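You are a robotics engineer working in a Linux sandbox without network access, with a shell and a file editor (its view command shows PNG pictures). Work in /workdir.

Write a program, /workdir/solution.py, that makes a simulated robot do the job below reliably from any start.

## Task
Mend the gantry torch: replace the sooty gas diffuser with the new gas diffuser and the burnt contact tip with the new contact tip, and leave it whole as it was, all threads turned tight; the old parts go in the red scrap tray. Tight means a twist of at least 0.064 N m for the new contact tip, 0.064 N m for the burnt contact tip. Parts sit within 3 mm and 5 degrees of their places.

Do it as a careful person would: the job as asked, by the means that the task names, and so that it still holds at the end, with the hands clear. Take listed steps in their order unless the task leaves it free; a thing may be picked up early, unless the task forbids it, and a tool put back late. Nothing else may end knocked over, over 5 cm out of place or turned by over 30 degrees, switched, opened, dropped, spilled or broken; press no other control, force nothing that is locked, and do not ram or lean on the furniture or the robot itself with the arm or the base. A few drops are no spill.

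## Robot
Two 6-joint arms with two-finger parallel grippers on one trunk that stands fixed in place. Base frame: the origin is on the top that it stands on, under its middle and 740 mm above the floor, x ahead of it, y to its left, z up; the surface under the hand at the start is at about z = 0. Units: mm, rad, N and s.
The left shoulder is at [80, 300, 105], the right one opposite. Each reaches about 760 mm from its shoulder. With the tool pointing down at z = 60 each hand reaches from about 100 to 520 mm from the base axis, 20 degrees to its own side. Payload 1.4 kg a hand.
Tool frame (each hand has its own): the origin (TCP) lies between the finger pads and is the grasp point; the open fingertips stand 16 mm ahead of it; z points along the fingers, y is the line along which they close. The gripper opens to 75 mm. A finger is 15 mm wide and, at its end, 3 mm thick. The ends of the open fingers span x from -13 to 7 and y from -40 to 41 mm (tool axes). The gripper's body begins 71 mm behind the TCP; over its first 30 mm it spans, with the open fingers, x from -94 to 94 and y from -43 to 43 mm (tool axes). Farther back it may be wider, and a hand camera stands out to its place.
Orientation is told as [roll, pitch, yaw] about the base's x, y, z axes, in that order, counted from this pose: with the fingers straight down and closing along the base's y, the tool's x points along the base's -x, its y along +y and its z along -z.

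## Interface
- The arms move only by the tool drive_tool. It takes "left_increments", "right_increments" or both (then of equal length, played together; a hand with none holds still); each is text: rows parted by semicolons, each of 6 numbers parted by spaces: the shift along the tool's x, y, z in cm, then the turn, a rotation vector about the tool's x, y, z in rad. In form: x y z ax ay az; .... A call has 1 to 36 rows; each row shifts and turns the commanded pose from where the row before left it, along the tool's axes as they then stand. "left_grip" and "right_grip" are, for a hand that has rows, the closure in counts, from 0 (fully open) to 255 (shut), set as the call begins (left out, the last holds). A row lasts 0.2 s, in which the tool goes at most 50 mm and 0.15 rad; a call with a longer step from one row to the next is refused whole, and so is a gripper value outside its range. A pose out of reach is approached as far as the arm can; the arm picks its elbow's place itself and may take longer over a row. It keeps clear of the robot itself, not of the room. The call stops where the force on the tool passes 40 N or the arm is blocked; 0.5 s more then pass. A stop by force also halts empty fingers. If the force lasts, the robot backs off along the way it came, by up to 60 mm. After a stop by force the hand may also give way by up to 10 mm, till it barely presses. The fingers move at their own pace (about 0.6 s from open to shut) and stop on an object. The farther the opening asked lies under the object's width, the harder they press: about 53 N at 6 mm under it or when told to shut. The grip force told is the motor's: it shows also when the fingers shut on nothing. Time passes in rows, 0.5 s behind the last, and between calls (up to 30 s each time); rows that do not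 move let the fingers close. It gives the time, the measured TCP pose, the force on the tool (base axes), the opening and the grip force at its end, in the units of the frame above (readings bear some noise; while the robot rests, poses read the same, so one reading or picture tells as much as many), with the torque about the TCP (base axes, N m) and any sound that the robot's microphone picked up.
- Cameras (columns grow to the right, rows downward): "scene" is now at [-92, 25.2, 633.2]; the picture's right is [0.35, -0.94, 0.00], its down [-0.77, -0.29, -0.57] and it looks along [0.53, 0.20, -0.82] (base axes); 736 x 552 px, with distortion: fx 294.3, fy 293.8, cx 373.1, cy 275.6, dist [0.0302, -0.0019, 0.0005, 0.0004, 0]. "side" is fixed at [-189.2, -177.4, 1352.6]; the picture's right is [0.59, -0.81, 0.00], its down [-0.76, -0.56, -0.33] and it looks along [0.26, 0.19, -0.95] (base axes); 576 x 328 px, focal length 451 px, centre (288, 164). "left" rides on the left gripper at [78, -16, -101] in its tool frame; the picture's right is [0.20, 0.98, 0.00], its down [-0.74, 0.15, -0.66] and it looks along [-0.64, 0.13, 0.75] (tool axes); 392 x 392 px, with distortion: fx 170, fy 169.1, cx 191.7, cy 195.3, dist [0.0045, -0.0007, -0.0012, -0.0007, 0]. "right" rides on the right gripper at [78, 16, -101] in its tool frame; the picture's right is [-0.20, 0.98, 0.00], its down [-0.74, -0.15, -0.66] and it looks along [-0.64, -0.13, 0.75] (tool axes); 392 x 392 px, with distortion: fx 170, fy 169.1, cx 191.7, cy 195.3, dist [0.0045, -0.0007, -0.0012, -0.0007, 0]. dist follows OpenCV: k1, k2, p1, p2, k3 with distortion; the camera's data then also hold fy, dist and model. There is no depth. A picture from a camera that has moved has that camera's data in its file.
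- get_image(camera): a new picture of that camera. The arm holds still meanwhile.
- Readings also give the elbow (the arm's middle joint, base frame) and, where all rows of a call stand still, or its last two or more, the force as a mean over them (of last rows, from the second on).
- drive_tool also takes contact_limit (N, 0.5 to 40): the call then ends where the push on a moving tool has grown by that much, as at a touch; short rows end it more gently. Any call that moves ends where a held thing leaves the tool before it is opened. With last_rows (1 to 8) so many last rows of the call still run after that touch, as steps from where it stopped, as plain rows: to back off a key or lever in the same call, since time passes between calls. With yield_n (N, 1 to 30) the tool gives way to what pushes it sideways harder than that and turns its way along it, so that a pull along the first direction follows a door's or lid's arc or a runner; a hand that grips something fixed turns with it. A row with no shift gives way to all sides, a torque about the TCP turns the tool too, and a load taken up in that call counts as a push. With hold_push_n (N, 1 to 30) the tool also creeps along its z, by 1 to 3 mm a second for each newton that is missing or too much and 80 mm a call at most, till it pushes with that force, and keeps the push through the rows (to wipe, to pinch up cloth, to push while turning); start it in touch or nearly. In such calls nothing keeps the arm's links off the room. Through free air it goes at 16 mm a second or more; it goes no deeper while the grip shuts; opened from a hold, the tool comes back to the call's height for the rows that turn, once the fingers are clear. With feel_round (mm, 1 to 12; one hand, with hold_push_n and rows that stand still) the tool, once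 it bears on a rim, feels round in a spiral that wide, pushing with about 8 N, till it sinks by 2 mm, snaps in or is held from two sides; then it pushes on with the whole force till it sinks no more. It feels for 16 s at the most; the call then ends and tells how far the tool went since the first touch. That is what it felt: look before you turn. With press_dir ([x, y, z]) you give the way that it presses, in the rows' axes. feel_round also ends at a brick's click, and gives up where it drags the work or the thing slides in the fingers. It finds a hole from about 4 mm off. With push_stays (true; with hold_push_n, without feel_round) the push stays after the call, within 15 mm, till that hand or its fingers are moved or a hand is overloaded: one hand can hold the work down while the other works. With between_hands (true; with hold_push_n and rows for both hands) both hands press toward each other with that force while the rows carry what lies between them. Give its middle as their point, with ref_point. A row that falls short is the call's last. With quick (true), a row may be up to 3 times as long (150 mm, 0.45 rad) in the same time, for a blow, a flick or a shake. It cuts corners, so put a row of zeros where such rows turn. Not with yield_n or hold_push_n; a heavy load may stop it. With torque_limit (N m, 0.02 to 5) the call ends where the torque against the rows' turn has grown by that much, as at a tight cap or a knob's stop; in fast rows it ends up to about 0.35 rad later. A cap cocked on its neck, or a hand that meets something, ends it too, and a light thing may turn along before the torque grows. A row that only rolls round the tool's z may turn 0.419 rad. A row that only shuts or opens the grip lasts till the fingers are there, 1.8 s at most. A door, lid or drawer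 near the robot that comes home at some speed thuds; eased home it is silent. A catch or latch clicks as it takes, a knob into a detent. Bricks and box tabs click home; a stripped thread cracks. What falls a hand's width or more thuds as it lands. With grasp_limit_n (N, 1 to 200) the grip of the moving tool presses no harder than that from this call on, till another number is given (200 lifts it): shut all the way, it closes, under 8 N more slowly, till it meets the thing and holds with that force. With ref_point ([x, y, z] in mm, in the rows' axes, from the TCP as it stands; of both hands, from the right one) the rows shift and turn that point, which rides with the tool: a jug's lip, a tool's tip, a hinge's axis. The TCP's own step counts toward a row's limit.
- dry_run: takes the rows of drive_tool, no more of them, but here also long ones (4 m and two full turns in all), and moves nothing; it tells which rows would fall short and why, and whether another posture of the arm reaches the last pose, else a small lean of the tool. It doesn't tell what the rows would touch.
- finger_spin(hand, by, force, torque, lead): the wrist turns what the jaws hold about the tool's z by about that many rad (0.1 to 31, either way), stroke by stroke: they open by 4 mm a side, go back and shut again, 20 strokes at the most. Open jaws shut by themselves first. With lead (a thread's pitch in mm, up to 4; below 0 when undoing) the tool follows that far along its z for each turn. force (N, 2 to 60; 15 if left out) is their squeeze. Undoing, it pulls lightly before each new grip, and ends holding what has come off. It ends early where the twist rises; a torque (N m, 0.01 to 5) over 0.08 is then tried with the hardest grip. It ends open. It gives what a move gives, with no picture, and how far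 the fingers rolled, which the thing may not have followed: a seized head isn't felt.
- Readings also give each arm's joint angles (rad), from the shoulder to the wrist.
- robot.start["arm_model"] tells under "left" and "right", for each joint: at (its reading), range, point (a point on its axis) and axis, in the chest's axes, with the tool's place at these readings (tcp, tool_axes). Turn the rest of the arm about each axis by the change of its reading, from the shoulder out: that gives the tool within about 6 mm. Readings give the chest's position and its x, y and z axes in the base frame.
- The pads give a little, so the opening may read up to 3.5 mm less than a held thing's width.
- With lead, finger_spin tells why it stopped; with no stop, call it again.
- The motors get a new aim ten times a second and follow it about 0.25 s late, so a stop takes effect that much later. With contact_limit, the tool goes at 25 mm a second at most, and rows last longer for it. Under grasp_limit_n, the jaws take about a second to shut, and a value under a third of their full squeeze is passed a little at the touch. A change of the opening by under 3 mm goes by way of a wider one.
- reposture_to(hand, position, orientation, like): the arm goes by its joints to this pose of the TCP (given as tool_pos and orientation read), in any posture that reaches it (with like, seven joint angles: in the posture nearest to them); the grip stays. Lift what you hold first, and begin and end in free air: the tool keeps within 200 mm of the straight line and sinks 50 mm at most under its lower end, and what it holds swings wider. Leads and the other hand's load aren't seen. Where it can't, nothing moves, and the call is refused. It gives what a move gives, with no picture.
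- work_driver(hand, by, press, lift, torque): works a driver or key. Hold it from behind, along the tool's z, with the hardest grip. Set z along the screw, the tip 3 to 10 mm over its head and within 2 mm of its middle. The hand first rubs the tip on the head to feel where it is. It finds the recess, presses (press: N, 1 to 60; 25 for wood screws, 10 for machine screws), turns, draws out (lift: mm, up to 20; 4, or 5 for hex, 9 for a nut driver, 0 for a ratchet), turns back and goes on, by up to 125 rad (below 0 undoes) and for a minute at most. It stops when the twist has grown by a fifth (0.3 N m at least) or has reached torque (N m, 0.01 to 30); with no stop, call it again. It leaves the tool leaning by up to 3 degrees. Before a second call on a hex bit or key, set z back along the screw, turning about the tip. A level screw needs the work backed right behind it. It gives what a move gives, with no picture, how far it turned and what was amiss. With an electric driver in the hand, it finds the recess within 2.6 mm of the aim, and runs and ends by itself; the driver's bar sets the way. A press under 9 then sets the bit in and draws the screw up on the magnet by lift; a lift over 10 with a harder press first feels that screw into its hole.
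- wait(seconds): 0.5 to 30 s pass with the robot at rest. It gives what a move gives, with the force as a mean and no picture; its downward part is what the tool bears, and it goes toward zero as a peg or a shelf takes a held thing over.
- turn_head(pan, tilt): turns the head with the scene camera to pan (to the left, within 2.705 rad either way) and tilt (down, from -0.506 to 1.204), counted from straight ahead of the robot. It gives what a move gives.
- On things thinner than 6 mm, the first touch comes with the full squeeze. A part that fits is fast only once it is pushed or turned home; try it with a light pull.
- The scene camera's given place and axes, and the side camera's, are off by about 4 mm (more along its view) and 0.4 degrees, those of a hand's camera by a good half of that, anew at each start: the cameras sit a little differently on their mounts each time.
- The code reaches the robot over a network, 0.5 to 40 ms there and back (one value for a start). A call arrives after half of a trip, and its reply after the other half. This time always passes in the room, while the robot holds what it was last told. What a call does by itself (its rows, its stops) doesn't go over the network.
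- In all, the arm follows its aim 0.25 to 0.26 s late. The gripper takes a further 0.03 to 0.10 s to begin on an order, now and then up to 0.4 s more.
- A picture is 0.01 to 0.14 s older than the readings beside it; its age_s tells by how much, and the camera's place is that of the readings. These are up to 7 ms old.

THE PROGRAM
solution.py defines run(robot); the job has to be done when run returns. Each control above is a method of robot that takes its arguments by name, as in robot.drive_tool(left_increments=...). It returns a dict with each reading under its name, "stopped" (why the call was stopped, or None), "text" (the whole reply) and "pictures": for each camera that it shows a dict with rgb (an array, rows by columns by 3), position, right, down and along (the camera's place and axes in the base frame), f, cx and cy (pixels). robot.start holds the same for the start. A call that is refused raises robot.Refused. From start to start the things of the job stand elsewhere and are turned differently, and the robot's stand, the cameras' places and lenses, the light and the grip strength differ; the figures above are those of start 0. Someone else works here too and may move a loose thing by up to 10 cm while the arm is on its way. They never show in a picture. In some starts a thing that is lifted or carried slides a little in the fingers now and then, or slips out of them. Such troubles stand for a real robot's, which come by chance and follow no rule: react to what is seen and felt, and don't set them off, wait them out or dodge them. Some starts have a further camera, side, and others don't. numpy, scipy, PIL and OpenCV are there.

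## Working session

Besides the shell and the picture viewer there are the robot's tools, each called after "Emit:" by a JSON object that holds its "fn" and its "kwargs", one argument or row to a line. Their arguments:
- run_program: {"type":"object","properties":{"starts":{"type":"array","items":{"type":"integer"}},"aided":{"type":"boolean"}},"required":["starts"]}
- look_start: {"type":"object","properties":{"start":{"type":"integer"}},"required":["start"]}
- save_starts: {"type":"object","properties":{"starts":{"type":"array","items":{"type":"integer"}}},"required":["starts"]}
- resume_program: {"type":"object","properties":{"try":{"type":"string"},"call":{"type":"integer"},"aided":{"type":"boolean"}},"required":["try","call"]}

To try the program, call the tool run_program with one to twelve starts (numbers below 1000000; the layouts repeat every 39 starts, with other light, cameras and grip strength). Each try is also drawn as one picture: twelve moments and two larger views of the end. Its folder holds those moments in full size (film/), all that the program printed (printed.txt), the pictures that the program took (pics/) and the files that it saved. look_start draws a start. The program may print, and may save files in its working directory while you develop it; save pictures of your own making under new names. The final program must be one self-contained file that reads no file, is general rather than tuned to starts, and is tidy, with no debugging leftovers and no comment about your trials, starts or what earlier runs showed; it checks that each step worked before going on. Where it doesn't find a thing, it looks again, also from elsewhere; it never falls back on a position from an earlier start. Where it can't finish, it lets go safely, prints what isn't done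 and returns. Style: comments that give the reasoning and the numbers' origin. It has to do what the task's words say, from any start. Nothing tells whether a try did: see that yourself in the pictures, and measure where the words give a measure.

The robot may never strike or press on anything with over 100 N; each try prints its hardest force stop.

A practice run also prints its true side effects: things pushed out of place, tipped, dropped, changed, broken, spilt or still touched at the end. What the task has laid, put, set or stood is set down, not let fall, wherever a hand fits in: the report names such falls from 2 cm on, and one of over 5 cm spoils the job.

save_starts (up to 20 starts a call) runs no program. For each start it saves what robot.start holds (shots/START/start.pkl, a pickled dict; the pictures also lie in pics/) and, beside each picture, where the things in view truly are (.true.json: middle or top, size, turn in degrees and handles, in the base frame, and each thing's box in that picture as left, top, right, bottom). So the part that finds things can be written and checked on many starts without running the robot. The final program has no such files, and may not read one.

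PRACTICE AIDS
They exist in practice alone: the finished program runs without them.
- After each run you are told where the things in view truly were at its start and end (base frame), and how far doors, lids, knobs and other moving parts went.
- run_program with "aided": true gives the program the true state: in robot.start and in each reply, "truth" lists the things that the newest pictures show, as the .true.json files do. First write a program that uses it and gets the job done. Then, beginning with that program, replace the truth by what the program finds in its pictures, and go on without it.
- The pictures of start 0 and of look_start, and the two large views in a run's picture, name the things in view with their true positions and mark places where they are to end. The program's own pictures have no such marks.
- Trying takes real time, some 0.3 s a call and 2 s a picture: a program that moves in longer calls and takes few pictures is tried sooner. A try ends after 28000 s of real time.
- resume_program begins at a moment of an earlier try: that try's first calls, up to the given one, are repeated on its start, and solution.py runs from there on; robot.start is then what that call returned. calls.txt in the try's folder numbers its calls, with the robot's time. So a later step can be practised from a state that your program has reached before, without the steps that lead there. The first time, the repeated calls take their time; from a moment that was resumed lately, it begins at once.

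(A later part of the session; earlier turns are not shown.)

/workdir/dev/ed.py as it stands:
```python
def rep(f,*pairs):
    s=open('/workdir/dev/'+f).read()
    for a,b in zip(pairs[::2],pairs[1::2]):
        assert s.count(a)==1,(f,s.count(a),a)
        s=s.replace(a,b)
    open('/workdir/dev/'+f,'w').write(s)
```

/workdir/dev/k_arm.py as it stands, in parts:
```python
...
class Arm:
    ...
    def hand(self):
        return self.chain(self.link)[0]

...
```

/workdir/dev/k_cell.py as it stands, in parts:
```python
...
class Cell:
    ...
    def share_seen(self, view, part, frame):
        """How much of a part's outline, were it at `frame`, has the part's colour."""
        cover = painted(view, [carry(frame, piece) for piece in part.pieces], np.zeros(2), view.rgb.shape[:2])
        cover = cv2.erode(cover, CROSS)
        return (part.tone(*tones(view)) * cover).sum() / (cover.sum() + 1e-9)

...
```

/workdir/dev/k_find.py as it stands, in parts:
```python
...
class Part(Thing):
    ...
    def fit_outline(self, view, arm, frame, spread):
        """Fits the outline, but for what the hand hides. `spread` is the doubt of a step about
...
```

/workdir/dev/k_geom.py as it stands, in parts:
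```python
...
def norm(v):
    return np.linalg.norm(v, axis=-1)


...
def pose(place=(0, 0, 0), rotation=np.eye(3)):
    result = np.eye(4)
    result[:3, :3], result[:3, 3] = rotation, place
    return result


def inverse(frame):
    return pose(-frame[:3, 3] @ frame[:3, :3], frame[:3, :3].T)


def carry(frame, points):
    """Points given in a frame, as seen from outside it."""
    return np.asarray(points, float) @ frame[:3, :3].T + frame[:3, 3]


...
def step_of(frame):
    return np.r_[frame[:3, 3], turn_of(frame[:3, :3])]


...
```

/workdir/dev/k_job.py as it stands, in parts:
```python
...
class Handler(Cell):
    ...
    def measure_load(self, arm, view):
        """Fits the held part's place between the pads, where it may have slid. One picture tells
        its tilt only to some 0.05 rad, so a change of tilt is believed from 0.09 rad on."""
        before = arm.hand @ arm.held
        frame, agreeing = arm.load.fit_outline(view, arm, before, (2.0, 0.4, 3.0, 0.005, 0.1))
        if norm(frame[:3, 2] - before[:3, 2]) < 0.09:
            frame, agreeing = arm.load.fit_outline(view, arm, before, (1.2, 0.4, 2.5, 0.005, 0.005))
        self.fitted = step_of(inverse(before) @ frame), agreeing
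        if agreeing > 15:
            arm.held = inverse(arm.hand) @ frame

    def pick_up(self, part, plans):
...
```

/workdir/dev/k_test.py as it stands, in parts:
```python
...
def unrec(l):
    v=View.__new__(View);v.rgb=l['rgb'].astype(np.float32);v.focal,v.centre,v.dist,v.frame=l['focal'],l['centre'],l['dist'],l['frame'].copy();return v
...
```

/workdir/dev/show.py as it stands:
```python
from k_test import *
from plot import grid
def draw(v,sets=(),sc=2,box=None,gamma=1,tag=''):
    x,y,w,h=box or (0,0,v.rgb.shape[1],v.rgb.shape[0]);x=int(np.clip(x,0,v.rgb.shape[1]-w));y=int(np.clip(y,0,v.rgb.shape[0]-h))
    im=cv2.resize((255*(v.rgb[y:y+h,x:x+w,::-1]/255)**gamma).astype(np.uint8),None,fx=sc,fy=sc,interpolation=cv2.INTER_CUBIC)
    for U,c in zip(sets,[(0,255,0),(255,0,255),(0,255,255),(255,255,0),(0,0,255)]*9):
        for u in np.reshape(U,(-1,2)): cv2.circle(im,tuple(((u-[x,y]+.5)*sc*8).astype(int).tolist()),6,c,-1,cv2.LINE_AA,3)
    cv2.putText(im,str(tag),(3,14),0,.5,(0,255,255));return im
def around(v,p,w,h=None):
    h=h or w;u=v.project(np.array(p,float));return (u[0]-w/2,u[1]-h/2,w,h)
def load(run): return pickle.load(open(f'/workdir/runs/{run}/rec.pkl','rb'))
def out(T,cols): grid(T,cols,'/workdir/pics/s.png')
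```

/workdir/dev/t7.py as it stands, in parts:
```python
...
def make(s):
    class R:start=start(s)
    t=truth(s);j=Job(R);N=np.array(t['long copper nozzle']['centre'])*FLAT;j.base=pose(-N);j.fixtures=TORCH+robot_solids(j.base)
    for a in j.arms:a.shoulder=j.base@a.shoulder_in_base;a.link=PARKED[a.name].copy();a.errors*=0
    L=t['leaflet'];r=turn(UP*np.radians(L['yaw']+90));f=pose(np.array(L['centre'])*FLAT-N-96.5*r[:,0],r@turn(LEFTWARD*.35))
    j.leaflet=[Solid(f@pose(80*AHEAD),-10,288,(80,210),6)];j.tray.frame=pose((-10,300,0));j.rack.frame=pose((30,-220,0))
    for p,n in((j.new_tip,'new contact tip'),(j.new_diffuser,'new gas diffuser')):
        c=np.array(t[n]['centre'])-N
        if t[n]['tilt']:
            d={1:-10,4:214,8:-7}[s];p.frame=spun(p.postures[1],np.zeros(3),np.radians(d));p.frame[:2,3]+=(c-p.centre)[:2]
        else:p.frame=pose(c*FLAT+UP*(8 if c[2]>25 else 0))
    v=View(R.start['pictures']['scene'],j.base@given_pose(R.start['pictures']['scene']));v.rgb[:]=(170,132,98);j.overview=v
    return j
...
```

View /workdir/pics/s.png

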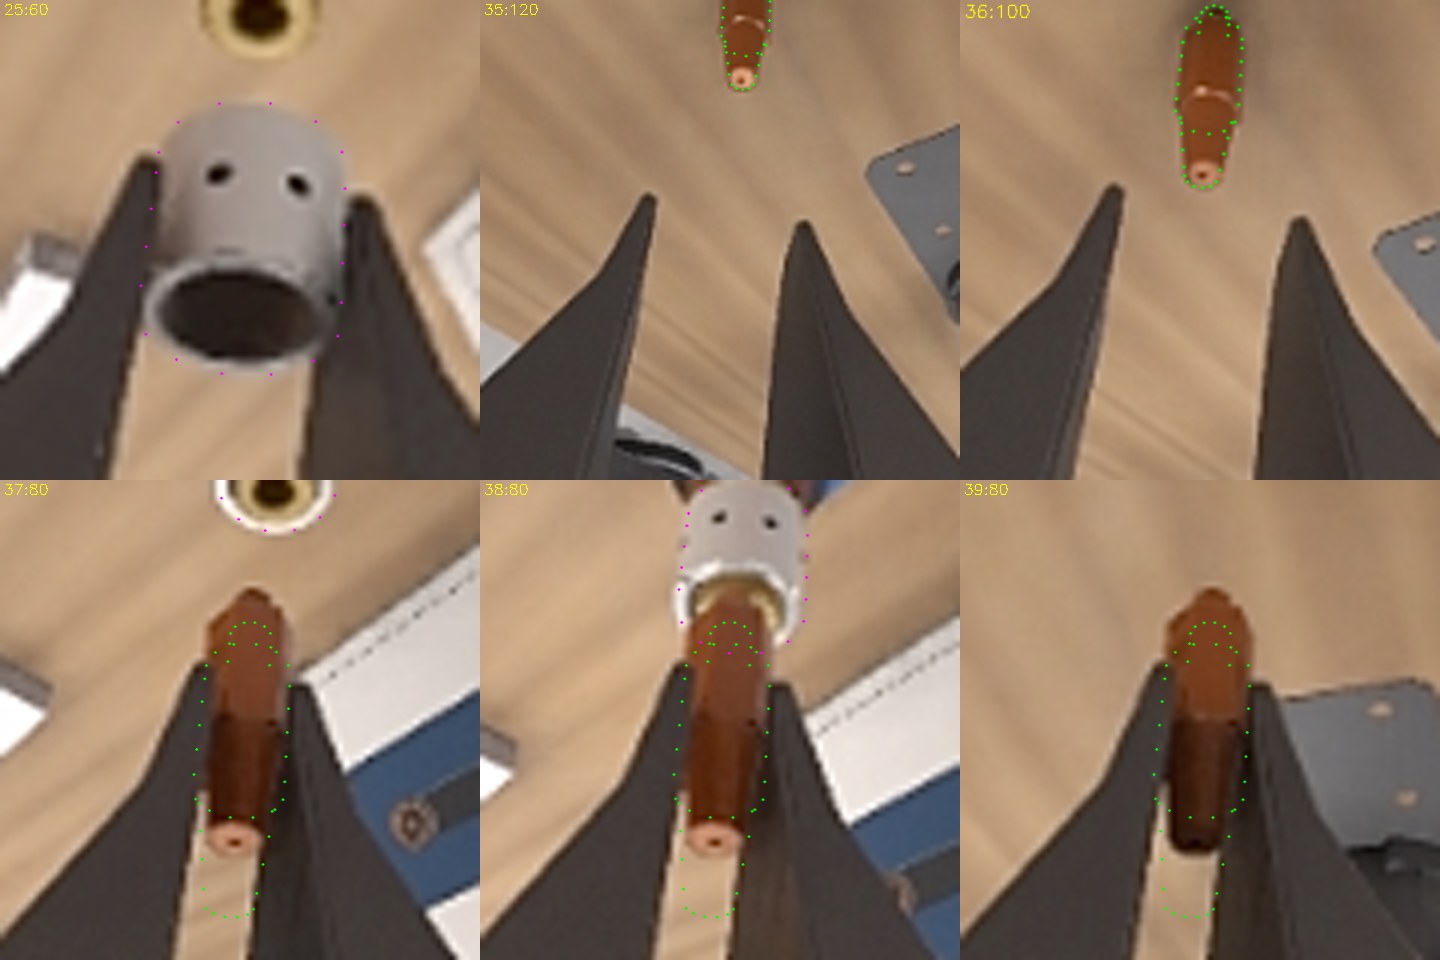

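```bash
cd /workdir/dev; cat > e.py <<'EOF'
from ed import rep
rep('k_job.py','''        """Fits the held part's place between the pads, where it may have slid. One picture tells
        its tilt only to some 0.05 rad, so a change of tilt is believed from 0.09 rad on."""
        before = arm.hand @ arm.held
        frame, agreeing = arm.load.fit_outline(view, arm, before, (2.0, 0.4, 3.0, 0.005, 0.1))
        if norm(frame[:3, 2] - before[:3, 2]) < 0.09:
            frame, agreeing = arm.load.fit_outline(view, arm, before, (1.2, 0.4, 2.5, 0.005, 0.005))
        self.fitted = step_of(inverse(before) @ frame), agreeing
        if agreeing > 15:
            arm.held = inverse(arm.hand) @ frame
''','''        """Fits the held part's place between the pads. It may have slid farther than one fit
        reaches, so fits start from several places along its axis. One picture tells the tilt of
        a long part to some 0.05 rad, so a change is believed from 0.09 rad on."""
        part, before = arm.load, arm.hand @ arm.held
        fits = [part.fit_outline(view, arm, before @ pose(slid * UP), (1.2, 0.4, 2.5, 0.005, 0.005))
                for slid in (0, -4, -8, -12, 4)]
        frame, agreeing = max(fits, key=lambda fit: fit[1] * (1.3 if fit is fits[0] else 1))
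        if part.length > 40:
            tilted, more = part.fit_outline(view, arm, frame, (2.0, 0.4, 3.0, 0.005, 0.1))
            if norm(tilted[:3, 2] - before[:3, 2]) > 0.09 and more > 1.1 * agreeing:
                frame, agreeing = tilted, more
        self.fitted = step_of(inverse(before) @ frame), agreeing
        if agreeing > 15:
            arm.held = inverse(arm.hand) @ frame
''')
EOF
python3 e.py; cat > t13.py <<'EOF'
# offline measure_load on recorded views
from k_steps import *
from t7 import make
from show import *
import sys,glob,time
np.set_printoptions(precision=1,suppress=True,linewidth=200)
class Fake: pass
j=make(0);P={t.name:t for t in j.things}
for d in sorted(glob.glob('/workdir/runs/0*_start*/rec.pkl')):
    run=d.split('/')[-2]
    if int(run[:3])<int(sys.argv[1]):continue
    L=load(run)
    for i,l in enumerate(L):
        if not l.get('load') or l['tag']!='look':continue
        tr=l['truth'].get({'nozzle':'long copper nozzle'}.get(l['load'],l['load']))
        if not tr or tr[0] is None:continue
        v=unrec(l);m='%s #%d %-8s tt%.0f z%.0f e0%s'%(run,i,l['load'][:9],tr[2],l['hand'][2,3],carry(l['hand']@l['held'],P[l['load']].middle)-tr[0]);t0=time.time()
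        for off in (0,9):
            a=Fake();a.hand=l['hand'];a.opening=l['opening'];a.held=l['held']@pose(off*UP);a.load=P[l['load']]
            j.measure_load(a,v);f=a.hand@a.held
            m+=' | %d e%s t%.0f'%(j.fitted[1],carry(f,a.load.middle)-tr[0],np.degrees(np.arccos(min(1,f[2,2]))))
        print(m.replace('  ',' '))
print(time.time()-t0)
EOF
OMP_NUM_THREADS=1 python3 t13.py 25 2>&1 | tail -100
```

```text
026_start1 #9 nozzle  tt2 z127 e0[-0.2 0.7 1. ] | 107 e[ 0.4 1.8 -1.2] t2 | 110 e[ 0.2 1.5 -0.7] t2
026_start1 #15 burnt con tt1 z113 e0[-0.1 0.5 0.3] | 25 e[0.4 0.8 0.7] t1 | 25 e[-0.4 -0.7 2.7] t1
026_start1 #19 sooty gas tt1 z103 e0[-0.5 0.1 0.8] | 32 e[-0.3 -0.2 1.1] t1 | 32 e[-0.8 0.8 2. ] t1
026_start1 #24 new gas d tt0 z147 e0[ 0.6 0.8 -0.4] | 24 e[0.7 0.3 0.5] t0 | 25 e[ 0.1 -0.2 1.3] t0
026_start1 #25 new gas d tt0 z127 e0[ 1.1 0.3 -0.3] | 28 e[ 1.2 0.6 -0.8] t0 | 30 e[0.6 0.1 0.1] t0
026_start1 #31 new conta tt90 z95 e0[0.8 0. 0.2] | 34 e[ 1.5 -0.2 1. ] t90 | 35 e[2.6 0.3 0.3] t90
026_start1 #34 new conta tt2 z160 e0[ 0.5 -0.6 4. ] | 54 e[ 0.7 -0.6 1.7] t2 | 54 e[ 0.8 -0.6 1.7] t2
026_start1 #35 new conta tt1 z129 e0[-0.5 -0.9 1.4] | 49 e[-0.6 -1.  1.4] t1 | 49 e[-0.5 -1.  1.4] t1
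026_start1 #44 nozzle  tt1 z217 e0[ 0.3 -0.6 -0.2] | 101 e[ 0.7 0.7 -0. ] t1 | 99 e[0.5 0.1 0.6] t1
026_start1 #45 nozzle  tt1 z201 e0[ 0.8 1.2 -0.7] | 95 e[ 1.  1.6 -1.1] t1 | 97 e[ 1.  1.6 -1.1] t1
026_start12 #19 nozzle  tt1 z133 e0[-0.8 -0.1 0.6] | 95 e[0.5 0.9 0.4] t1 | 95 e[0.2 0.7 0.7] t1
026_start12 #25 burnt con tt0 z111 e0[ 0.8 0.7 -0.2] | 23 e[1.4 1.1 1.7] t1 | 24 e[1.4 1.5 1.5] t1
026_start12 #29 sooty gas tt1 z102 e0[0.1 0.1 0.5] | 27 e[ 0.2 -0.2 0.6] t1 | 28 e[-0.2 0.9 1.5] t1
026_start12 #34 new gas d tt1 z148 e0[-0.8 -1.1 -0.1] | 28 e[-0.4 -0.6 0.9] t0 | 29 e[-1. -1.  1.5] t0
026_start12 #35 new gas d tt1 z124 e0[-0.3 -0.5 0.9] | 26 e[-0.2 -0.5 0.6] t0 | 26 e[-0.3 -0.5 0.7] t0
026_start12 #40 new conta tt0 z167 e0[ 2.  2.3 -1.3] | 25 e[ 2.  1.9 -0.7] t0 | 26 e[ 2.2 2.1 -0.9] t0
026_start12 #41 new conta tt0 z130 e0[ 1.8 2.7 -1. ] | 19 e[ 2.  2.7 -1.1] t0 | 19 e[ 1.9 2.6 -1. ] t0
026_start12 #50 nozzle  tt1 z219 e0[ 0.8 0.9 -0.6] | 97 e[1.2 0.9 0.2] t1 | 81 e[0.5 0.3 1.5] t1
026_start12 #51 nozzle  tt1 z201 e0[ 1.4 1.3 -0. ] | 98 e[1.3 1.2 0.1] t1 | 98 e[1.2 1.1 0.2] t1
026_start2 #11 nozzle  tt3 z128 e0[ 0. -1.1 0.8] | 99 e[ 2.2 1.3 -1.1] t3 | 96 e[ 0.9 -0.2 0. ] t5
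026_start2 #18 burnt con tt0 z110 e0[-0.3 -0.8 -0.2] | 34 e[ 0.3 -0.5 0.8] t0 | 33 e[-0.4 -0.6 1.3] t0
026_start2 #22 sooty gas tt1 z101 e0[-0.6 -1.3 0.9] | 31 e[-0.2 -1.2 1. ] t1 | 32 e[-0.9 -1.3 1.5] t1
026_start2 #27 new gas d tt1 z145 e0[-0. -0.7 -0.7] | 27 e[ 0.2 -0.9 -0.1] t1 | 27 e[-0.2 -0.4 0.4] t1
026_start2 #28 new gas d tt1 z123 e0[-0.1 -0.8 0.2] | 30 e[ 0.1 -1. -0.2] t1 | 30 e[ 0.1 -0.9 -0.1] t1
026_start33 #9 nozzle  tt2 z134 e0[-0.3 -0.3 4.6] | 98 e[ 1.3 -1.4 0.4] t1 | 97 e[ 1.3 -1.4 0.4] t1
026_start33 #16 burnt con tt0 z108 e0[ 1.2 -0.4 0.7] | 25 e[ 1.4 -0.5 2.1] t1 | 26 e[ 1.6 -0.3 1.9] t1
026_start33 #20 sooty gas tt1 z101 e0[1.5 0.3 1.6] | 30 e[1.7 0.5 1.5] t1 | 30 e[ 0.9 -0.  2.4] t1
026_start33 #25 new gas d tt1 z148 e0[-0.1 -0.4 0. ] | 33 e[ 0.1 -0.7 -1.1] t0 | 33 e[ 0. -0.6 -1. ] t0
026_start33 #26 new gas d tt10 z126 e0[ 0.4 -0.7 1.4] | 34 e[ 0.3 -0.6 -0.5] t0 | 34 e[ 0.3 -0.5 -0.4] t0
026_start33 #27 new gas d tt10 z96 e0[-0.6 -1.1 2.8] | 35 e[-0.5 -0.9 -0.7] t0 | 36 e[-0.4 -1.2 -0.9] t0
026_start33 #31 new gas d tt1 z142 e0[ 0.4 -0.9 0.1] | 27 e[ 0.5 -1. -0.8] t1 | 28 e[ 0.8 -1.4 -1.1] t1
026_start33 #32 new gas d tt1 z123 e0[ 0. -1.2 -0.9] | 28 e[ 0.3 -1.3 -0.9] t1 | 28 e[ 0.2 -1.2 -0.8] t1
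026_start33 #37 new conta tt2 z164 e0[ 0.2 -0.6 8.4] | 27 e[ 0.3 -1.2 0.1] t1 | 27 e[-0.6 0.7 1.2] t5
026_start33 #38 new conta tt2 z137 e0[ 0. -0.9 8.4] | 30 e[-0.6 -0.5 -4.9] t0 | 25 e[-0.4 -0.4 1.6] t0
026_start33 #39 new conta tt3 z89 e0[ 0.1 -0.6 8.7] | 34 e[0.8 0.9 1.7] t6 | 33 e[0.8 1. 1.9] t6
026_start33 #43 new conta tt1 z171 e0[-0.4 0.8 2.1] | 48 e[-0.2 0.4 -0.5] t1 | 48 e[-0.2 0.5 -0.5] t1
026_start33 #44 new conta tt1 z131 e0[1.1 0.1 2. ] | 45 e[ 1.3 -0.5 1.8] t1 | 45 e[ 1.3 -0.5 1.8] t1
026_start33 #53 nozzle  tt2 z210 e0[ 0.7 -1. -0.4] | 100 e[ 2.7 -2. -2.2] t2 | 87 e[-1.1 0.8 3.2] t2
026_start33 #54 nozzle  tt1 z200 e0[ 2.3 -2.3 -1.8] | 98 e[ 2.6 -2.5 -2.1] t1 | 86 e[-0.3 -0.2 2.2] t1
026_start38 #9 nozzle  tt1 z132 e0[-0.4 0.1 0.1] | 101 e[ 2.3 -3.5 -3.5] t0 | 93 e[-0.8 0.6 3.5] t1
026_start38 #16 burnt con tt1 z106 e0[-2.9 -0.5 -0.4] | 24 e[-3.  0.4 0.2] t1 | 20 e[-3.1 -1.4 2.3] t1
026_start38 #17 burnt con tt0 z105 e0[-3.4 -0.1 -0.8] | 24 e[-3.3 0.5 -1.2] t0 | 27 e[-3.2 0.9 -1.4] t0
026_start38 #21 sooty gas tt0 z98 e0[-2.2 -0.7 -0.9] | 31 e[-1.9 -0.3 -0.2] t0 | 31 e[-2.4 -1.4 0.8] t0
026_start38 #26 new gas d tt0 z145 e0[ 1.6 -2.5 -0.5] | 31 e[ 1.8 -2.7 -0.5] t0 | 31 e[ 1.7 -2.7 -0.4] t0
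026_start38 #27 new gas d tt0 z125 e0[ 0.9 -2.  0.2] | 28 e[ 1.1 -2.1 0.1] t0 | 28 e[ 1. -1.9 0.2] t0
026_start38 #32 new conta tt1 z168 e0[ 1.9 -1.  2.1] | 39 e[ 2.5 -1.2 0.6] t0 | 39 e[ 2.4 -1.1 0.7] t0
026_start38 #33 new conta tt1 z131 e0[ 1.1 -1.7 0.4] | 33 e[ 1.1 -1.7 0.3] t0 | 33 e[ 1. -1.7 0.3] t0
026_start38 #42 nozzle  tt1 z217 e0[ 0.5 -0.8 0.3] | 102 e[ 1.8 -2.5 -1.9] t1 | 93 e[ 0.5 -0.8 1.1] t1
026_start38 #43 nozzle  tt2 z200 e0[ 0.9 -1.9 -1.9] | 98 e[ 1.1 -2.1 -2.3] t1 | 99 e[ 0.7 -1.7 -1.7] t1
026_start5 #9 nozzle  tt4 z129 e0[-0.8 1.3 1.7] | 89 e[ 2.2 -3.4 1. ] t1 | 101 e[ 0.9 -1.3 1.1] t5
026_start5 #15 burnt con tt4 z110 e0[1.4 0.7 6.7] | 30 e[ 1.1 -0.4 3.6] t6 | 31 e[ 1.1 -0.5 3.7] t7
026_start5 #19 sooty gas tt1 z105 e0[1.2 0.8 0.8] | 33 e[1.6 0.8 0.4] t1 | 34 e[1.5 0.8 0.5] t1
026_start5 #24 new gas d tt1 z150 e0[ 0. -0.1 -1.4] | 30 e[ 0.3 -0.3 0.5] t0 | 30 e[-0.3 -0.6 1. ] t0
026_start5 #25 new gas d tt1 z126 e0[ 0.8 -0.  0.4] | 31 e[1. 0. 0.3] t0 | 31 e[ 0.5 -0.2 0.7] t0
026_start5 #30 new conta tt0 z171 e0[ 0.6 -0.1 -0.3] | 26 e[0.8 0.1 0.2] t0 | 28 e[ 0.5 -0.3 0.6] t0
026_start5 #31 new conta tt1 z133 e0[-0.  0.2 0.3] | 28 e[ -0.7  0.2 -10.2] t1 | 20 e[-1. -0. -5.9] t1
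026_start5 #43 nozzle  tt2 z226 e0[ 0.2 -2.3 -1.3] | 102 e[ 0.7 -2.8 0. ] t2 | 102 e[ 0.7 -2.7 0. ] t2
026_start5 #44 nozzle  tt2 z197 e0[ 1.3 -2.1 0.1] | 94 e[ 1. -1.9 0.2] t2 | 74 e[ 1.9 -3.1 5.8] t2
0.9216873645782471
```

```bash
cd /workdir/dev; grep -h "measure_load" ../runs/026_start*/log.txt ../runs/025_start*/log.txt | sed 's/  */ /g' | cut -c1-120; grep -n "def measure_load" -A 16 k_job.py
```

```text
 46 117 measure_load [ 1.4 -0.5 -2.1 -0.4 -0.1 0. ] 107 -> err [ 0.4 1.8 -1.2]
 155 384 measure_load [ 0.5 -0.3 0.4 0.2 -0.1 -0. ] 25 -> err [0.4 0.8 0.7]
 180 443 measure_load [ 0.3 0.1 0.3 0. 0. -0. ] 32 -> err [-0.3 -0.2 1.1]
 202 490 measure_load [-0.3 -0.4 0.9 -0. -0. -0. ] 24 -> err [0.7 0.3 0.5]
 248 597 measure_load [-0.8 -0.4 0.5 0.2 -0.1 0. ] 34 -> err [ 1.5 -0.2 1. ]
 277 660 measure_load [ 0. 0.3 -2.3 0.2 0.1 0. ] 54 -> err [ 0.7 -0.6 1.7]
 448 1042 measure_load [ 1.4 -0.3 0.2 -0.4 -0.1 0. ] 101 -> err [ 0.7 0.7 -0. ]
 94 231 measure_load [ 1.8 -0.2 -0.2 -0.1 -0.2 -0. ] 95 -> err [0.5 0.9 0.4]
 202 488 measure_load [ 0.6 -0.4 1.9 0.1 -0.1 -0. ] 23 -> err [1.4 1.1 1.7]
 228 551 measure_load [ 0.3 0.1 0.1 0. 0. -0. ] 27 -> err [ 0.2 -0.2 0.6]
 253 601 measure_load [0.6 0.1 1. 0. 0. 0. ] 28 -> err [-0.4 -0.6 0.9]
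 287 662 measure_load [-0.4 -0.3 0.6 -0.1 -0. 0. ] 25 -> err [ 2. 1.9 -0.7]
 464 1041 measure_load [ 0.2 -0.5 0.8 -0.3 0. -0. ] 97 -> err [1.2 0.9 0.2]
 58 141 measure_load [ 6.1 -0.6 -0.8 -0.3 -6.6 -0. ] 97 -> err [ 1.2 0.1 -0.3]
 186 442 measure_load [ 0.6 0.2 0.9 -0.1 -0.1 -0. ] 34 -> err [ 0.3 -0.5 0.8]
 212 495 measure_load [ 0.4 0. 0. 0. 0. -0. ] 31 -> err [-0.2 -1.2 1. ]
 235 539 measure_load [0.3 0.1 0.6 0. 0. 0. ] 27 -> err [ 0.2 -0.9 -0.1]
 52 124 measure_load [ 2.2 0.2 -4.2 -0.1 -0.3 -0. ] 98 -> err [ 1.3 -1.4 0.4]
 169 411 measure_load [ 0. -0.2 1.4 0.1 -0.1 0. ] 25 -> err [ 1.4 -0.5 2.1]
 194 474 measure_load [ 0.2 0. -0.1 0. -0. -0. ] 30 -> err [1.7 0.5 1.5]
 221 528 measure_load [-0.8 0.1 -0.8 0. 7.4 -0. ] 35 -> err [ 0.1 -0.8 -0.8]
 326 723 measure_load [-0.2 0.1 -3.5 0. 0. 0. ] 35 -> err [-0.5 -0.9 -0.7]
 350 781 measure_load [ 0.2 0. -0.9 0. 0. 0. ] 27 -> err [ 0.5 -1. -0.8]
 390 862 measure_load [-0.7 -0.3 -3.4 -0. 0. -0. ] 14 -> err [ 0.2 -0.6 8.4]
 409 904 measure_load [-1. -0.2 -5.5 0. -0. 0. ] 25 -> err [0.4 0.3 3.2]
 441 971 measure_load [-0.4 -0.1 -2.6 0.1 -0. 0. ] 48 -> err [-0.2 0.4 -0.5]
 613 1352 measure_load [ 2.4 0.7 -1.7 0.1 -0.3 0. ] 100 -> err [ 2.7 -2. -2.2]
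 49 128 measure_load [ 4.9 0.5 -3.5 0.1 -0.6 0. ] 101 -> err [ 2.3 -3.5 -3.5]
 173 429 measure_load [ 0.9 0.3 0.5 -0. -0.1 -0. ] 24 -> err [-3. 0.4 0.2]
 176 433 measure_load [ 0.6 0.1 -0.4 -0. -0.1 0. ] 24 -> err [-3.3 0.5 -1.2]
 198 481 measure_load [ 0.5 -0. 0.7 0. -0. -0. ] 31 -> err [-1.9 -0.3 -0.2]
 225 540 measure_load [ 0.2 0.1 0.1 -0. -0. -0. ] 31 -> err [ 1.8 -2.7 -0.5]
 262 616 measure_load [ 0.5 0.2 -1.5 -0. -0. -0. ] 39 -> err [ 2.5 -1.2 0.6]
 443 1027 measure_load [ 2.4 0.4 -2.1 0.2 -0.2 -0. ] 102 -> err [ 1.8 -2.5 -1.9]
 49 125 measure_load [ 7.5 0.2 -0.4 0. -6.4 -0. ] 98 -> err [ 1. -1.3 1. ]
 163 396 measure_load [ 1.3 -0.1 -3. -0. -6.3 -0. ] 30 -> err [ 1.2 -0.4 3.6]
 192 466 measure_load [ 0.4 0. -0.4 0. 0. -0. ] 33 -> err [1.6 0.8 0.4]
 217 521 measure_load [ 0.2 -0.3 1.9 -0. 0. -0. ] 30 -> err [ 0.3 -0.3 0.5]
 251 588 measure_load [ 0.3 -0. 0.4 -0. -0. -0. ] 26 -> err [0.8 0.1 0.2]
 477 1046 measure_load [ 0.7 0.2 1.3 -0. -0. 0. ] 102 -> err [ 0.7 -2.8 0. ]
124:    def measure_load(self, arm, view):
125-        """Fits the held part's place between the pads. It may have slid farther than one fit
126-        reaches, so fits start from several places along its axis. One picture tells the tilt of
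127-        a long part to some 0.05 rad, so a change is believed from 0.09 rad on."""
128-        part, before = arm.load, arm.hand @ arm.held
129-        fits = [part.fit_outline(view, arm, before @ pose(slid * UP), (1.2, 0.4, 2.5, 0.005, 0.005))
130-                for slid in (0, -4, -8, -12, 4)]
131-        frame, agreeing = max(fits, key=lambda fit: fit[1] * (1.3 if fit is fits[0] else 1))
132-        if part.length > 40:
133-            tilted, more = part.fit_outline(view, arm, frame, (2.0, 0.4, 3.0, 0.005, 0.1))
134-            if norm(tilted[:3, 2] - before[:3, 2]) > 0.09 and more > 1.1 * agreeing:
135-                frame, agreeing = tilted, more
136-        self.fitted = step_of(inverse(before) @ frame), agreeing
137-        if agreeing > 15:
138-            arm.held = inverse(arm.hand) @ frame
139-
140-    def pick_up(self, part, plans):
```

```bash
cd /workdir/dev; cat > e.py <<'EOF'
from ed import rep
s=open('k_job.py').read()
a=s.index('        """Fits the held part\'s place between the pads. It may');b=s.index('    def pick_up')
s=s[:a]+'''        """Fits the held part's place between the pads. It may have slid farther than one fit
        reaches, so fits start from several places along its axis. The nozzle's O-rings may also
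        have tilted it; a picture tells that to some 0.05 rad, so it is believed from 0.09 rad on."""
        part, before = arm.load, arm.hand @ arm.held
        fits = [part.fit_outline(view, arm, before @ pose(slid * UP), (0.7, 0.4, 2.5, 0.005, 0.005))
                for slid in (0, -4, -8, -12, 4)]
        merits = [agreeing * (0.2 + self.share_seen(view, part, frame)) for frame, agreeing in fits]
        frame, agreeing = fits[np.argmax(merits * np.array([1.25, 1, 1, 1, 1]))]
        if part is self.nozzle:
            tilted, more = part.fit_outline(view, arm, frame, (1.0, 0.4, 3.0, 0.005, 0.1))
            if norm(tilted[:3, 2] - before[:3, 2]) > 0.09:
                frame, agreeing = tilted, more
        self.fitted = step_of(inverse(before) @ frame), agreeing
        if agreeing > 15:
            arm.held = inverse(arm.hand) @ frame

'''+s[b:]
open('k_job.py','w').write(s)
EOF
python3 e.py; OMP_NUM_THREADS=1 python3 t13.py 20 2>&1 | sed 's/_start/_/;s/  */ /g' | cut -c1-125 | tail -130
```

```text
020_0 #15 burnt con tt0 z104 e0[-1. -1.8 -1.9] | 24 e[-1. -1.4 -0.3] t0 | 24 e[-1.2 -1.6 -0.2] t0
021_0 #15 burnt con tt0 z104 e0[-0.4 -2. 0. ] | 23 e[-0.3 -1.7 0.5] t0 | 19 e[-0.7 -2.2 1.7] t0
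021_0 #19 sooty gas tt0 z98 e0[-2.2 -0.9 -0.1] | 32 e[-2.3 -0.8 0. ] t1 | 33 e[-2.4 -1. 0.3] t1
021_0 #24 new gas d tt1 z97 e0[-1.9 -0.3 0. ] | 33 e[-1.8 -0.8 0.7] t1 | 33 e[-1.9 -0.8 0.8] t1
021_0 #25 new gas d tt2 z154 e0[ 2.8 3.5 -3.3] | 30 e[ 3. 3.4 -2.8] t1 | 31 e[ 3.1 3.5 -2.9] t1
021_0 #26 new gas d tt1 z124 e0[ 2.1 2.1 -1.7] | 26 e[ 2. 2.2 -1.7] t0 | 26 e[ 1.9 2. -1.5] t0
021_0 #31 new conta tt1 z91 e0[ 0.3 -0.2 0.2] | 25 e[ 0.5 -0.3 0.1] t1 | 25 e[ 0.6 -0.4 -0. ] t1
021_0 #32 new conta tt3 z162 e0[-0.7 0.2 1.6] | 24 e[-0.6 0.2 1.4] t1 | 25 e[-0.5 0.1 1.3] t1
021_0 #33 new conta tt4 z130 e0[-0.7 1. 2.2] | 20 e[-0.6 1. 1.8] t1 | 19 e[-0.7 1. 1.8] t1
021_0 #42 nozzle tt1 z129 e0[ 0.9 -0.2 -0.8] | 105 e[ 2. -1.8 -2. ] t0 | 106 e[ 2. -1.8 -2. ] t0
021_0 #46 nozzle tt1 z128 e0[ 0.3 -0.5 -0.4] | 103 e[ 1.3 -1.6 -2.3] t1 | 104 e[ 1.3 -1.7 -2.4] t1
021_0 #47 nozzle tt2 z220 e0[-0.2 0. -0.4] | 91 e[-0.2 -0. -0.4] t0 | 79 e[-1.6 1. 2.8] t1
021_0 #48 nozzle tt3 z199 e0[-0.5 -0.3 0.3] | 90 e[-0.7 -0.2 0.9] t1 | 90 e[-0.6 -0.2 0.8] t1
022_1 #9 nozzle tt1 z127 e0[-0.2 -1. 1.9] | 98 e[0.3 0.2 1.1] t1 | 93 e[ 0.2 -0. 1.5] t1
022_1 #15 burnt con tt1 z108 e0[-0.3 -0.1 -0.2] | 23 e[0.1 0.1 1.3] t1 | 19 e[-0.4 -0.5 2.9] t0
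022_1 #19 sooty gas tt1 z101 e0[0.1 0.1 1.1] | 29 e[0.2 0. 1.2] t1 | 30 e[-0. 0.5 1.6] t1
022_1 #24 new gas d tt1 z144 e0[-0.9 -0.5 0.4] | 28 e[-0.8 -0.3 1.2] t0 | 29 e[-1. -0.5 1.5] t0
022_1 #25 new gas d tt0 z123 e0[-0.1 -0.3 1.3] | 25 e[-0. -0.4 1.3] t0 | 25 e[ 0.1 -0.3 1.1] t0
022_11 #9 nozzle tt4 z129 e0[-0.6 -2.1 1.9] | 103 e[ 0.6 -0.5 1.3] t5 | 103 e[ 0.2 -0.9 1.6] t5
022_11 #16 burnt con tt1 z106 e0[-2.4 -1.6 0.7] | 26 e[-2.4 -1.2 1.8] t1 | 24 e[-2.5 -1.9 3.2] t1
022_11 #20 sooty gas tt1 z103 e0[-1.8 -1.4 0. ] | 34 e[-1.6 -1.3 1. ] t1 | 33 e[-1.7 -1.8 1.4] t1
022_11 #25 new gas d tt1 z146 e0[ 0.5 -0.6 -0.2] | 25 e[ 0.8 -0.8 1.2] t1 | 26 e[ 0.8 -0.6 1.1] t1
022_11 #26 new gas d tt0 z123 e0[ 0. -0.4 1.1] | 27 e[ 0.1 -0.3 1.1] t0 | 27 e[ 0. -0.4 1.2] t0
022_11 #31 new conta tt0 z169 e0[ 1.9 -2. -0. ] | 23 e[ 2.3 -1.7 -0.5] t0 | 23 e[ 2.4 -1.8 -0.7] t0
022_11 #32 new conta tt1 z134 e0[ 1.8 -1.5 -0.1] | 23 e[ 1.8 -1.4 -0.1] t1 | 21 e[ 1.5 -1.2 0.3] t0
022_11 #41 nozzle tt1 z217 e0[-0.8 -0.1 0.7] | 91 e[ 0.4 -0.8 -0.9] t1 | 96 e[-0. -0.6 -0.1] t1
022_11 #42 nozzle tt2 z202 e0[ 1.6 -1.4 -0.7] | 95 e[ 1.6 -1.4 -0.6] t1 | 95 e[ 1.6 -1.5 -0.7] t1
022_2 #15 nozzle tt2 z130 e0[ 0.2 -1.4 -0.2] | 98 e[ 1.3 -0.4 -1.4] t4 | 98 e[ 1.1 -0.7 -1.2] t4
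022_2 #22 burnt con tt1 z111 e0[-1. 1.6 0.5] | 33 e[-0.7 1.8 1.9] t1 | 32 e[-0.9 1.6 2.2] t1
022_2 #26 sooty gas tt1 z103 e0[-1.2 -0.1 -0.1] | 30 e[-1. -0.1 1.1] t1 | 29 e[-1.5 -0.2 1.5] t1
022_2 #31 new gas d tt0 z146 e0[ 0.3 -0.6 -0.7] | 27 e[ 0.6 -0.5 0.1] t0 | 28 e[ 0.4 -0.3 0.3] t0
022_2 #32 new gas d tt0 z123 e0[ 0.9 -0. -0.1] | 27 e[ 1. -0.1 -0.1] t0 | 28 e[0.9 0.1 0.1] t0
022_4 #9 nozzle tt1 z126 e0[1.1 0.1 1.8] | 108 e[ 2.6 1.7 -2. ] t1 | 108 e[ 2.7 1.8 -2.1] t1
022_4 #16 burnt con tt0 z108 e0[0.3 0.1 0.3] | 29 e[0.5 0. 1.2] t1 | 29 e[ 0.4 -0.2 1.3] t0
022_4 #20 sooty gas tt1 z108 e0[0.6 0.4 1. ] | 30 e[0.7 0.5 1.7] t1 | 26 e[0.4 0. 2.1] t1
022_4 #25 new gas d tt0 z148 e0[ 0.7 0.1 -0.3] | 13 e[ 0.7 0.1 -0.3] t0 | 13 e[0.7 0. 8.7] t0
022_4 #26 new gas d tt0 z125 e0[ 1.1 1. -0.7] | 24 e[ 1.3 0.6 -0.1] t0 | 23 e[ 1.3 0.6 -0.1] t0
022_4 #31 new conta tt90 z91 e0[ 0.9 -0.2 -1.1] | 37 e[ 0.9 -0.7 -0.9] t89 | 38 e[ 0.6 -0.5 -0.6] t89
022_4 #34 new conta tt2 z176 e0[ 1.3 -0.3 4.1] | 53 e[ 1.7 -0.4 0.4] t2 | 53 e[ 1.7 -0.4 0.4] t2
022_4 #35 new conta tt1 z137 e0[1.1 0.4 0.3] | 54 e[1.1 0.5 0.3] t1 | 54 e[1.1 0.5 0.3] t1
022_4 #45 nozzle tt1 z219 e0[ 1.1 -0.3 0. ] | 101 e[ 1.3 0. -0.2] t1 | 101 e[ 1.3 0.1 -0.3] t1
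022_4 #46 nozzle tt1 z200 e0[ 0.5 0.1 -0.2] | 97 e[ 0.6 0.2 -0.3] t1 | 98 e[ 0.5 0.1 -0.2] t1
022_5 #9 nozzle tt2 z133 e0[ 0.5 -1.5 0.5] | 101 e[1.2 0.8 0.1] t1 | 101 e[1.2 0.8 0.1] t1
022_5 #15 burnt con tt1 z118 e0[2.9 0.4 2.3] | 25 e[3.2 0.4 1.7] t1 | 25 e[3.2 0.3 1.8] t1
022_5 #19 sooty gas tt1 z102 e0[0.2 2. 1.3] | 24 e[0.1 1.8 2.4] t1 | 20 e[0.1 2.3 3.3] t1
022_5 #24 new gas d tt2 z145 e0[ 1.4 0.4 -0.1] | 33 e[1.6 0.3 0.3] t2 | 33 e[1.4 0.1 0.5] t2
022_5 #25 new gas d tt1 z123 e0[ 1.6 -0.2 0.2] | 36 e[ 1.7 -0.2 0.1] t1 | 38 e[ 1.5 -0.3 0.3] t1
022_8 #9 nozzle tt4 z129 e0[0.8 1.1 0.8] | 106 e[ 2.1 -0.8 -0.6] t6 | 97 e[1.3 0.3 1.6] t4
022_8 #16 burnt con tt1 z112 e0[-1.3 -0.8 0.5] | 29 e[-1.1 -0.6 1.7] t1 | 30 e[-1.2 -0.7 1.8] t1
022_8 #20 sooty gas tt1 z104 e0[-1. -0.3 0.2] | 29 e[-0.8 -0.2 1.2] t0 | 28 e[-1.3 -0.5 1.6] t0
022_8 #25 new gas d tt0 z149 e0[ 0.9 0.7 -0.8] | 24 e[1.2 0.3 0.1] t0 | 25 e[1. 0.1 0.4] t0
022_8 #26 new gas d tt0 z126 e0[ 1.5 0.6 -0.6] | 30 e[ 1.6 0.6 -0.6] t0 | 33 e[ 1.4 0.4 -0.4] t0
022_8 #34 new conta tt1 z159 e0[2.7 3. 3.7] | 45 e[3.2 2.5 3.8] t1 | 46 e[3.2 2.4 3.8] t1
022_8 #35 new conta tt0 z126 e0[0.2 1.3 1.5] | 46 e[0.3 1.1 1.5] t0 | 46 e[0.3 1.2 1.5] t0
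022_8 #44 nozzle tt1 z220 e0[ 0.3 -0.8 -0.8] | 103 e[ 1.1 -1.6 -0.7] t0 | 90 e[ 0.2 -0.4 1. ] t1
022_8 #45 nozzle tt1 z201 e0[ 1.8 -2.2 -1.1] | 101 e[ 1.9 -2.3 -1.2] t1 | 103 e[ 1.8 -2.2 -1.1] t1
024_1 #9 nozzle tt0 z125 e0[ 0.1 -0.1 2. ] | 95 e[0.9 1.8 0.1] t1 | 95 e[ 0.9 1.9 -0. ] t1
024_1 #15 burnt con tt1 z111 e0[-3.9 -0.1 0.2] | 27 e[-3.7 0.2 1.5] t1 | 27 e[-3.6 0.3 1.4] t1
024_1 #19 sooty gas tt1 z102 e0[ 0.1 -0. 0.8] | 21 e[ 0.2 -0.1 1.4] t1 | 23 e[ 0.3 -0.2 1.3] t1
024_1 #24 new gas d tt0 z148 e0[ 0.9 1. -1.1] | 23 e[ 1.1 0.6 -0.3] t1 | 23 e[ 1.1 0.6 -0.2] t1
024_1 #25 new gas d tt1 z123 e0[ 0.5 0.5 -0.3] | 27 e[ 0.5 0.6 -0.4] t1 | 27 e[ 0.4 0.6 -0.3] t1
024_1 #31 new conta tt91 z91 e0[ 0.4 -0.6 0.9] | 40 e[1.3 0.7 0.9] t91 | 40 e[1.4 0.8 0.9] t91
024_1 #34 new conta tt0 z165 e0[-1.1 0.1 2.4] | 41 e[-1. -0.1 1. ] t1 | 41 e[-1. -0.1 1. ] t1
024_1 #35 new conta tt1 z131 e0[-1.6 0.6 -0.2] | 47 e[-1.6 0.3 -0.3] t1 | 47 e[-1.7 0.3 -0.4] t1
026_1 #9 nozzle tt2 z127 e0[-0.2 0.7 1. ] | 111 e[ 0.2 1.5 -0.8] t2 | 111 e[ 0.2 1.5 -0.8] t2
026_1 #15 burnt con tt1 z113 e0[-0.1 0.5 0.3] | 26 e[0.3 0.6 0.8] t1 | 22 e[-0.1 -0. 2.2] t1
026_1 #19 sooty gas tt1 z103 e0[-0.5 0.1 0.8] | 33 e[-0.4 -0. 1.3] t1 | 32 e[-0.6 0.4 1.7] t1
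026_1 #24 new gas d tt0 z147 e0[ 0.6 0.8 -0.4] | 24 e[0.8 0.4 0.3] t0 | 24 e[1. 0.5 0.1] t0
026_1 #25 new gas d tt0 z127 e0[ 1.1 0.3 -0.3] | 28 e[ 1. 0.5 -0.6] t0 | 29 e[ 0.8 0.3 -0.2] t0
026_1 #31 new conta tt90 z95 e0[0.8 0. 0.2] | 34 e[2. 0.1 0.6] t90 | 34 e[2.1 0.1 0.6] t90
026_1 #34 new conta tt2 z160 e0[ 0.5 -0.6 4. ] | 54 e[ 0.7 -0.5 1.7] t2 | 54 e[ 0.7 -0.5 1.7] t2
026_1 #35 new conta tt1 z129 e0[-0.5 -0.9 1.4] | 49 e[-0.6 -0.9 1.4] t1 | 49 e[-0.6 -1. 1.4] t1
026_1 #44 nozzle tt1 z217 e0[ 0.3 -0.6 -0.2] | 100 e[0.5 0.2 0.4] t1 | 97 e[ 0.3 -0.1 0.8] t1
026_1 #45 nozzle tt1 z201 e0[ 0.8 1.2 -0.7] | 97 e[ 1. 1.5 -1. ] t1 | 97 e[ 1. 1.6 -1.1] t1
026_12 #19 nozzle tt1 z133 e0[-0.8 -0.1 0.6] | 96 e[0.2 0.7 0.7] t1 | 95 e[-0. 0.5 1. ] t1
026_12 #25 burnt con tt0 z111 e0[ 0.8 0.7 -0.2] | 24 e[1.2 0.8 1.9] t1 | 24 e[1.2 0.7 2. ] t1
026_12 #29 sooty gas tt1 z102 e0[0.1 0.1 0.5] | 28 e[ 0.2 -0. 0.7] t1 | 27 e[-0.1 0.4 1.1] t1
026_12 #34 new gas d tt1 z148 e0[-0.8 -1.1 -0.1] | 28 e[-0.7 -0.8 1.2] t0 | 29 e[-0.9 -1. 1.4] t0
026_12 #35 new gas d tt1 z124 e0[-0.3 -0.5 0.9] | 26 e[-0.2 -0.5 0.6] t0 | 26 e[-0.2 -0.5 0.7] t0
026_12 #40 new conta tt0 z167 e0[ 2. 2.3 -1.3] | 26 e[ 2.2 2. -0.8] t0 | 26 e[ 2.1 2. -0.8] t0
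026_12 #41 new conta tt0 z130 e0[ 1.8 2.7 -1. ] | 18 e[ 1.9 2.7 -1. ] t0 | 19 e[ 1.9 2.6 -1. ] t0
026_12 #50 nozzle tt1 z219 e0[ 0.8 0.9 -0.6] | 97 e[1.2 0.9 0.3] t1 | 96 e[1. 0.7 0.5] t1
026_12 #51 nozzle tt1 z201 e0[ 1.4 1.3 -0. ] | 99 e[1.3 1.2 0.1] t1 | 99 e[ 1.4 1.3 -0. ] t1
026_2 #11 nozzle tt3 z128 e0[ 0. -1.1 0.8] | 97 e[ 1.2 0.1 -0.3] t4 | 95 e[ 1. -0.1 -0.1] t5
026_2 #18 burnt con tt0 z110 e0[-0.3 -0.8 -0.2] | 35 e[-0. -0.5 0.9] t0 | 32 e[-0.3 -0.6 1.1] t0
026_2 #22 sooty gas tt1 z101 e0[-0.6 -1.3 0.9] | 31 e[-0.5 -1.3 1.2] t1 | 32 e[-0.7 -1.3 1.4] t1
026_2 #27 new gas d tt1 z145 e0[-0. -0.7 -0.7] | 26 e[ 0.1 -0.8 0. ] t1 | 27 e[ 0.2 -0.9 -0.1] t1
026_2 #28 new gas d tt1 z123 e0[-0.1 -0.8 0.2] | 30 e[ 0. -0.9 -0. ] t1 | 30 e[ 0.1 -1. -0.2] t1
026_33 #9 nozzle tt2 z134 e0[-0.3 -0.3 4.6] | 97 e[ 0.7 -1. 1. ] t1 | 93 e[ 0.8 -1. 0.9] t1
026_33 #16 burnt con tt0 z108 e0[ 1.2 -0.4 0.7] | 25 e[ 1.4 -0.5 2.1] t1 | 24 e[ 1.4 -0.5 2.1] t1
026_33 #20 sooty gas tt1 z101 e0[1.5 0.3 1.6] | 30 e[1.6 0.4 1.6] t1 | 31 e[1.3 0.2 2. ] t1
026_33 #25 new gas d tt1 z148 e0[-0.1 -0.4 0. ] | 33 e[-0. -0.5 -0.9] t0 | 33 e[-0. -0.4 -0.8] t0
026_33 #26 new gas d tt10 z126 e0[ 0.4 -0.7 1.4] | 34 e[ 0.3 -0.7 -0.5] t0 | 34 e[ 0.3 -0.6 -0.5] t0
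026_33 #27 new gas d tt10 z96 e0[-0.6 -1.1 2.8] | 35 e[-0.5 -1. -0.8] t0 | 36 e[-0.4 -1.1 -0.9] t0
026_33 #31 new gas d tt1 z142 e0[ 0.4 -0.9 0.1] | 27 e[ 0.4 -0.9 -0.7] t1 | 27 e[ 0.3 -0.7 -0.4] t1
026_33 #32 new gas d tt1 z123 e0[ 0. -1.2 -0.9] | 28 e[ 0.2 -1.2 -0.8] t1 | 28 e[ 0.2 -1.2 -0.7] t1
026_33 #37 new conta tt2 z164 e0[ 0.2 -0.6 8.4] | 26 e[ 0.1 -1.1 0.1] t1 | 23 e[-0.1 -0.4 2.1] t1
026_33 #38 new conta tt2 z137 e0[ 0. -0.9 8.4] | 29 e[-0.4 -0.8 -5.2] t0 | 24 e[-0.2 -0.7 1.3] t0
026_33 #39 new conta tt3 z89 e0[ 0.1 -0.6 8.7] | 30 e[ 0.1 -1. -0.3] t0 | 25 e[ 0.1 -0.4 2.4] t0
026_33 #43 new conta tt1 z171 e0[-0.4 0.8 2.1] | 50 e[-0.2 0.7 -0.5] t1 | 50 e[-0.2 0.7 -0.5] t1
026_33 #44 new conta tt1 z131 e0[1.1 0.1 2. ] | 45 e[ 1.3 -0.2 1.8] t1 | 45 e[ 1.3 -0.1 1.8] t1
026_33 #53 nozzle tt2 z210 e0[ 0.7 -1. -0.4] | 91 e[ 1.8 -1.4 -1. ] t2 | 87 e[-0.4 0.3 2.8] t2
026_33 #54 nozzle tt1 z200 e0[ 2.3 -2.3 -1.8] | 98 e[ 2.5 -2.4 -2. ] t1 | 98 e[ 2.5 -2.4 -2. ] t1
026_38 #9 nozzle tt1 z132 e0[-0.4 0.1 0.1] | 79 e[-0.1 -0.4 -1.2] t0 | 90 e[-0.3 -0.1 2.2] t0
026_38 #16 burnt con tt1 z106 e0[-2.9 -0.5 -0.4] | 25 e[-3.1 -0.1 0.5] t1 | 25 e[-3.1 -0.4 0.7] t1
026_38 #17 burnt con tt0 z105 e0[-3.4 -0.1 -0.8] | 24 e[-3.4 0.2 -0.9] t0 | 25 e[-3.4 -0. -0.8] t0
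026_38 #21 sooty gas tt0 z98 e0[-2.2 -0.7 -0.9] | 31 e[-2. -0.6 -0. ] t0 | 30 e[-2.2 -1.1 0.4] t0
026_38 #26 new gas d tt0 z145 e0[ 1.6 -2.5 -0.5] | 30 e[ 1.7 -2.6 -0.4] t0 | 30 e[ 1.6 -2.5 -0.4] t0
026_38 #27 new gas d tt0 z125 e0[ 0.9 -2. 0.2] | 28 e[ 1.1 -2. 0.2] t0 | 28 e[ 1. -1.9 0.2] t0
026_38 #32 new conta tt1 z168 e0[ 1.9 -1. 2.1] | 40 e[ 2.3 -1. 0.7] t0 | 40 e[ 2.3 -1. 0.7] t0
026_38 #33 new conta tt1 z131 e0[ 1.1 -1.7 0.4] | 33 e[ 1.1 -1.7 0.3] t0 | 33 e[ 1.1 -1.7 0.3] t0
026_38 #42 nozzle tt1 z217 e0[ 0.5 -0.8 0.3] | 103 e[ 1.4 -2. -1.3] t1 | 95 e[ 0.5 -0.8 1.2] t1
026_38 #43 nozzle tt2 z200 e0[ 0.9 -1.9 -1.9] | 98 e[ 1. -2. -2.2] t1 | 97 e[ 0.8 -1.8 -1.9] t1
026_5 #9 nozzle tt4 z129 e0[-0.8 1.3 1.7] | 100 e[ 0.7 -1. 1.2] t5 | 101 e[ 0.5 -0.8 1.3] t5
026_5 #15 burnt con tt4 z110 e0[1.4 0.7 6.7] | 22 e[1.4 0.6 5.1] t0 | 22 e[1.3 0.5 5.2] t0
026_5 #19 sooty gas tt1 z105 e0[1.2 0.8 0.8] | 34 e[1.4 0.8 0.6] t1 | 33 e[1.5 0.8 0.5] t1
026_5 #24 new gas d tt1 z150 e0[ 0. -0.1 -1.4] | 28 e[ 0.2 -0.4 0.6] t0 | 30 e[-0. -0.5 0.8] t0
026_5 #25 new gas d tt1 z126 e0[ 0.8 -0. 0.4] | 31 e[ 0.9 -0. 0.3] t0 | 31 e[ 0.9 -0.1 0.4] t0
026_5 #30 new conta tt0 z171 e0[ 0.6 -0.1 -0.3] | 26 e[ 0.7 -0. 0.3] t0 | 28 e[ 0.5 -0.2 0.6] t0
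026_5 #31 new conta tt1 z133 e0[-0. 0.2 0.3] | 31 e[ -0.5 0.6 -11. ] t1 | 19 e[-0.3 -0.1 -0. ] t1
026_5 #43 nozzle tt2 z226 e0[ 0.2 -2.3 -1.3] | 102 e[ 0.6 -2.7 0.1] t2 | 102 e[ 0.6 -2.7 0.1] t2
026_5 #44 nozzle tt2 z197 e0[ 1.3 -2.1 0.1] | 94 e[ 1.1 -2. 0.2] t2 | 95 e[ 1.1 -2. 0.2] t2
2.3359885215759277
```

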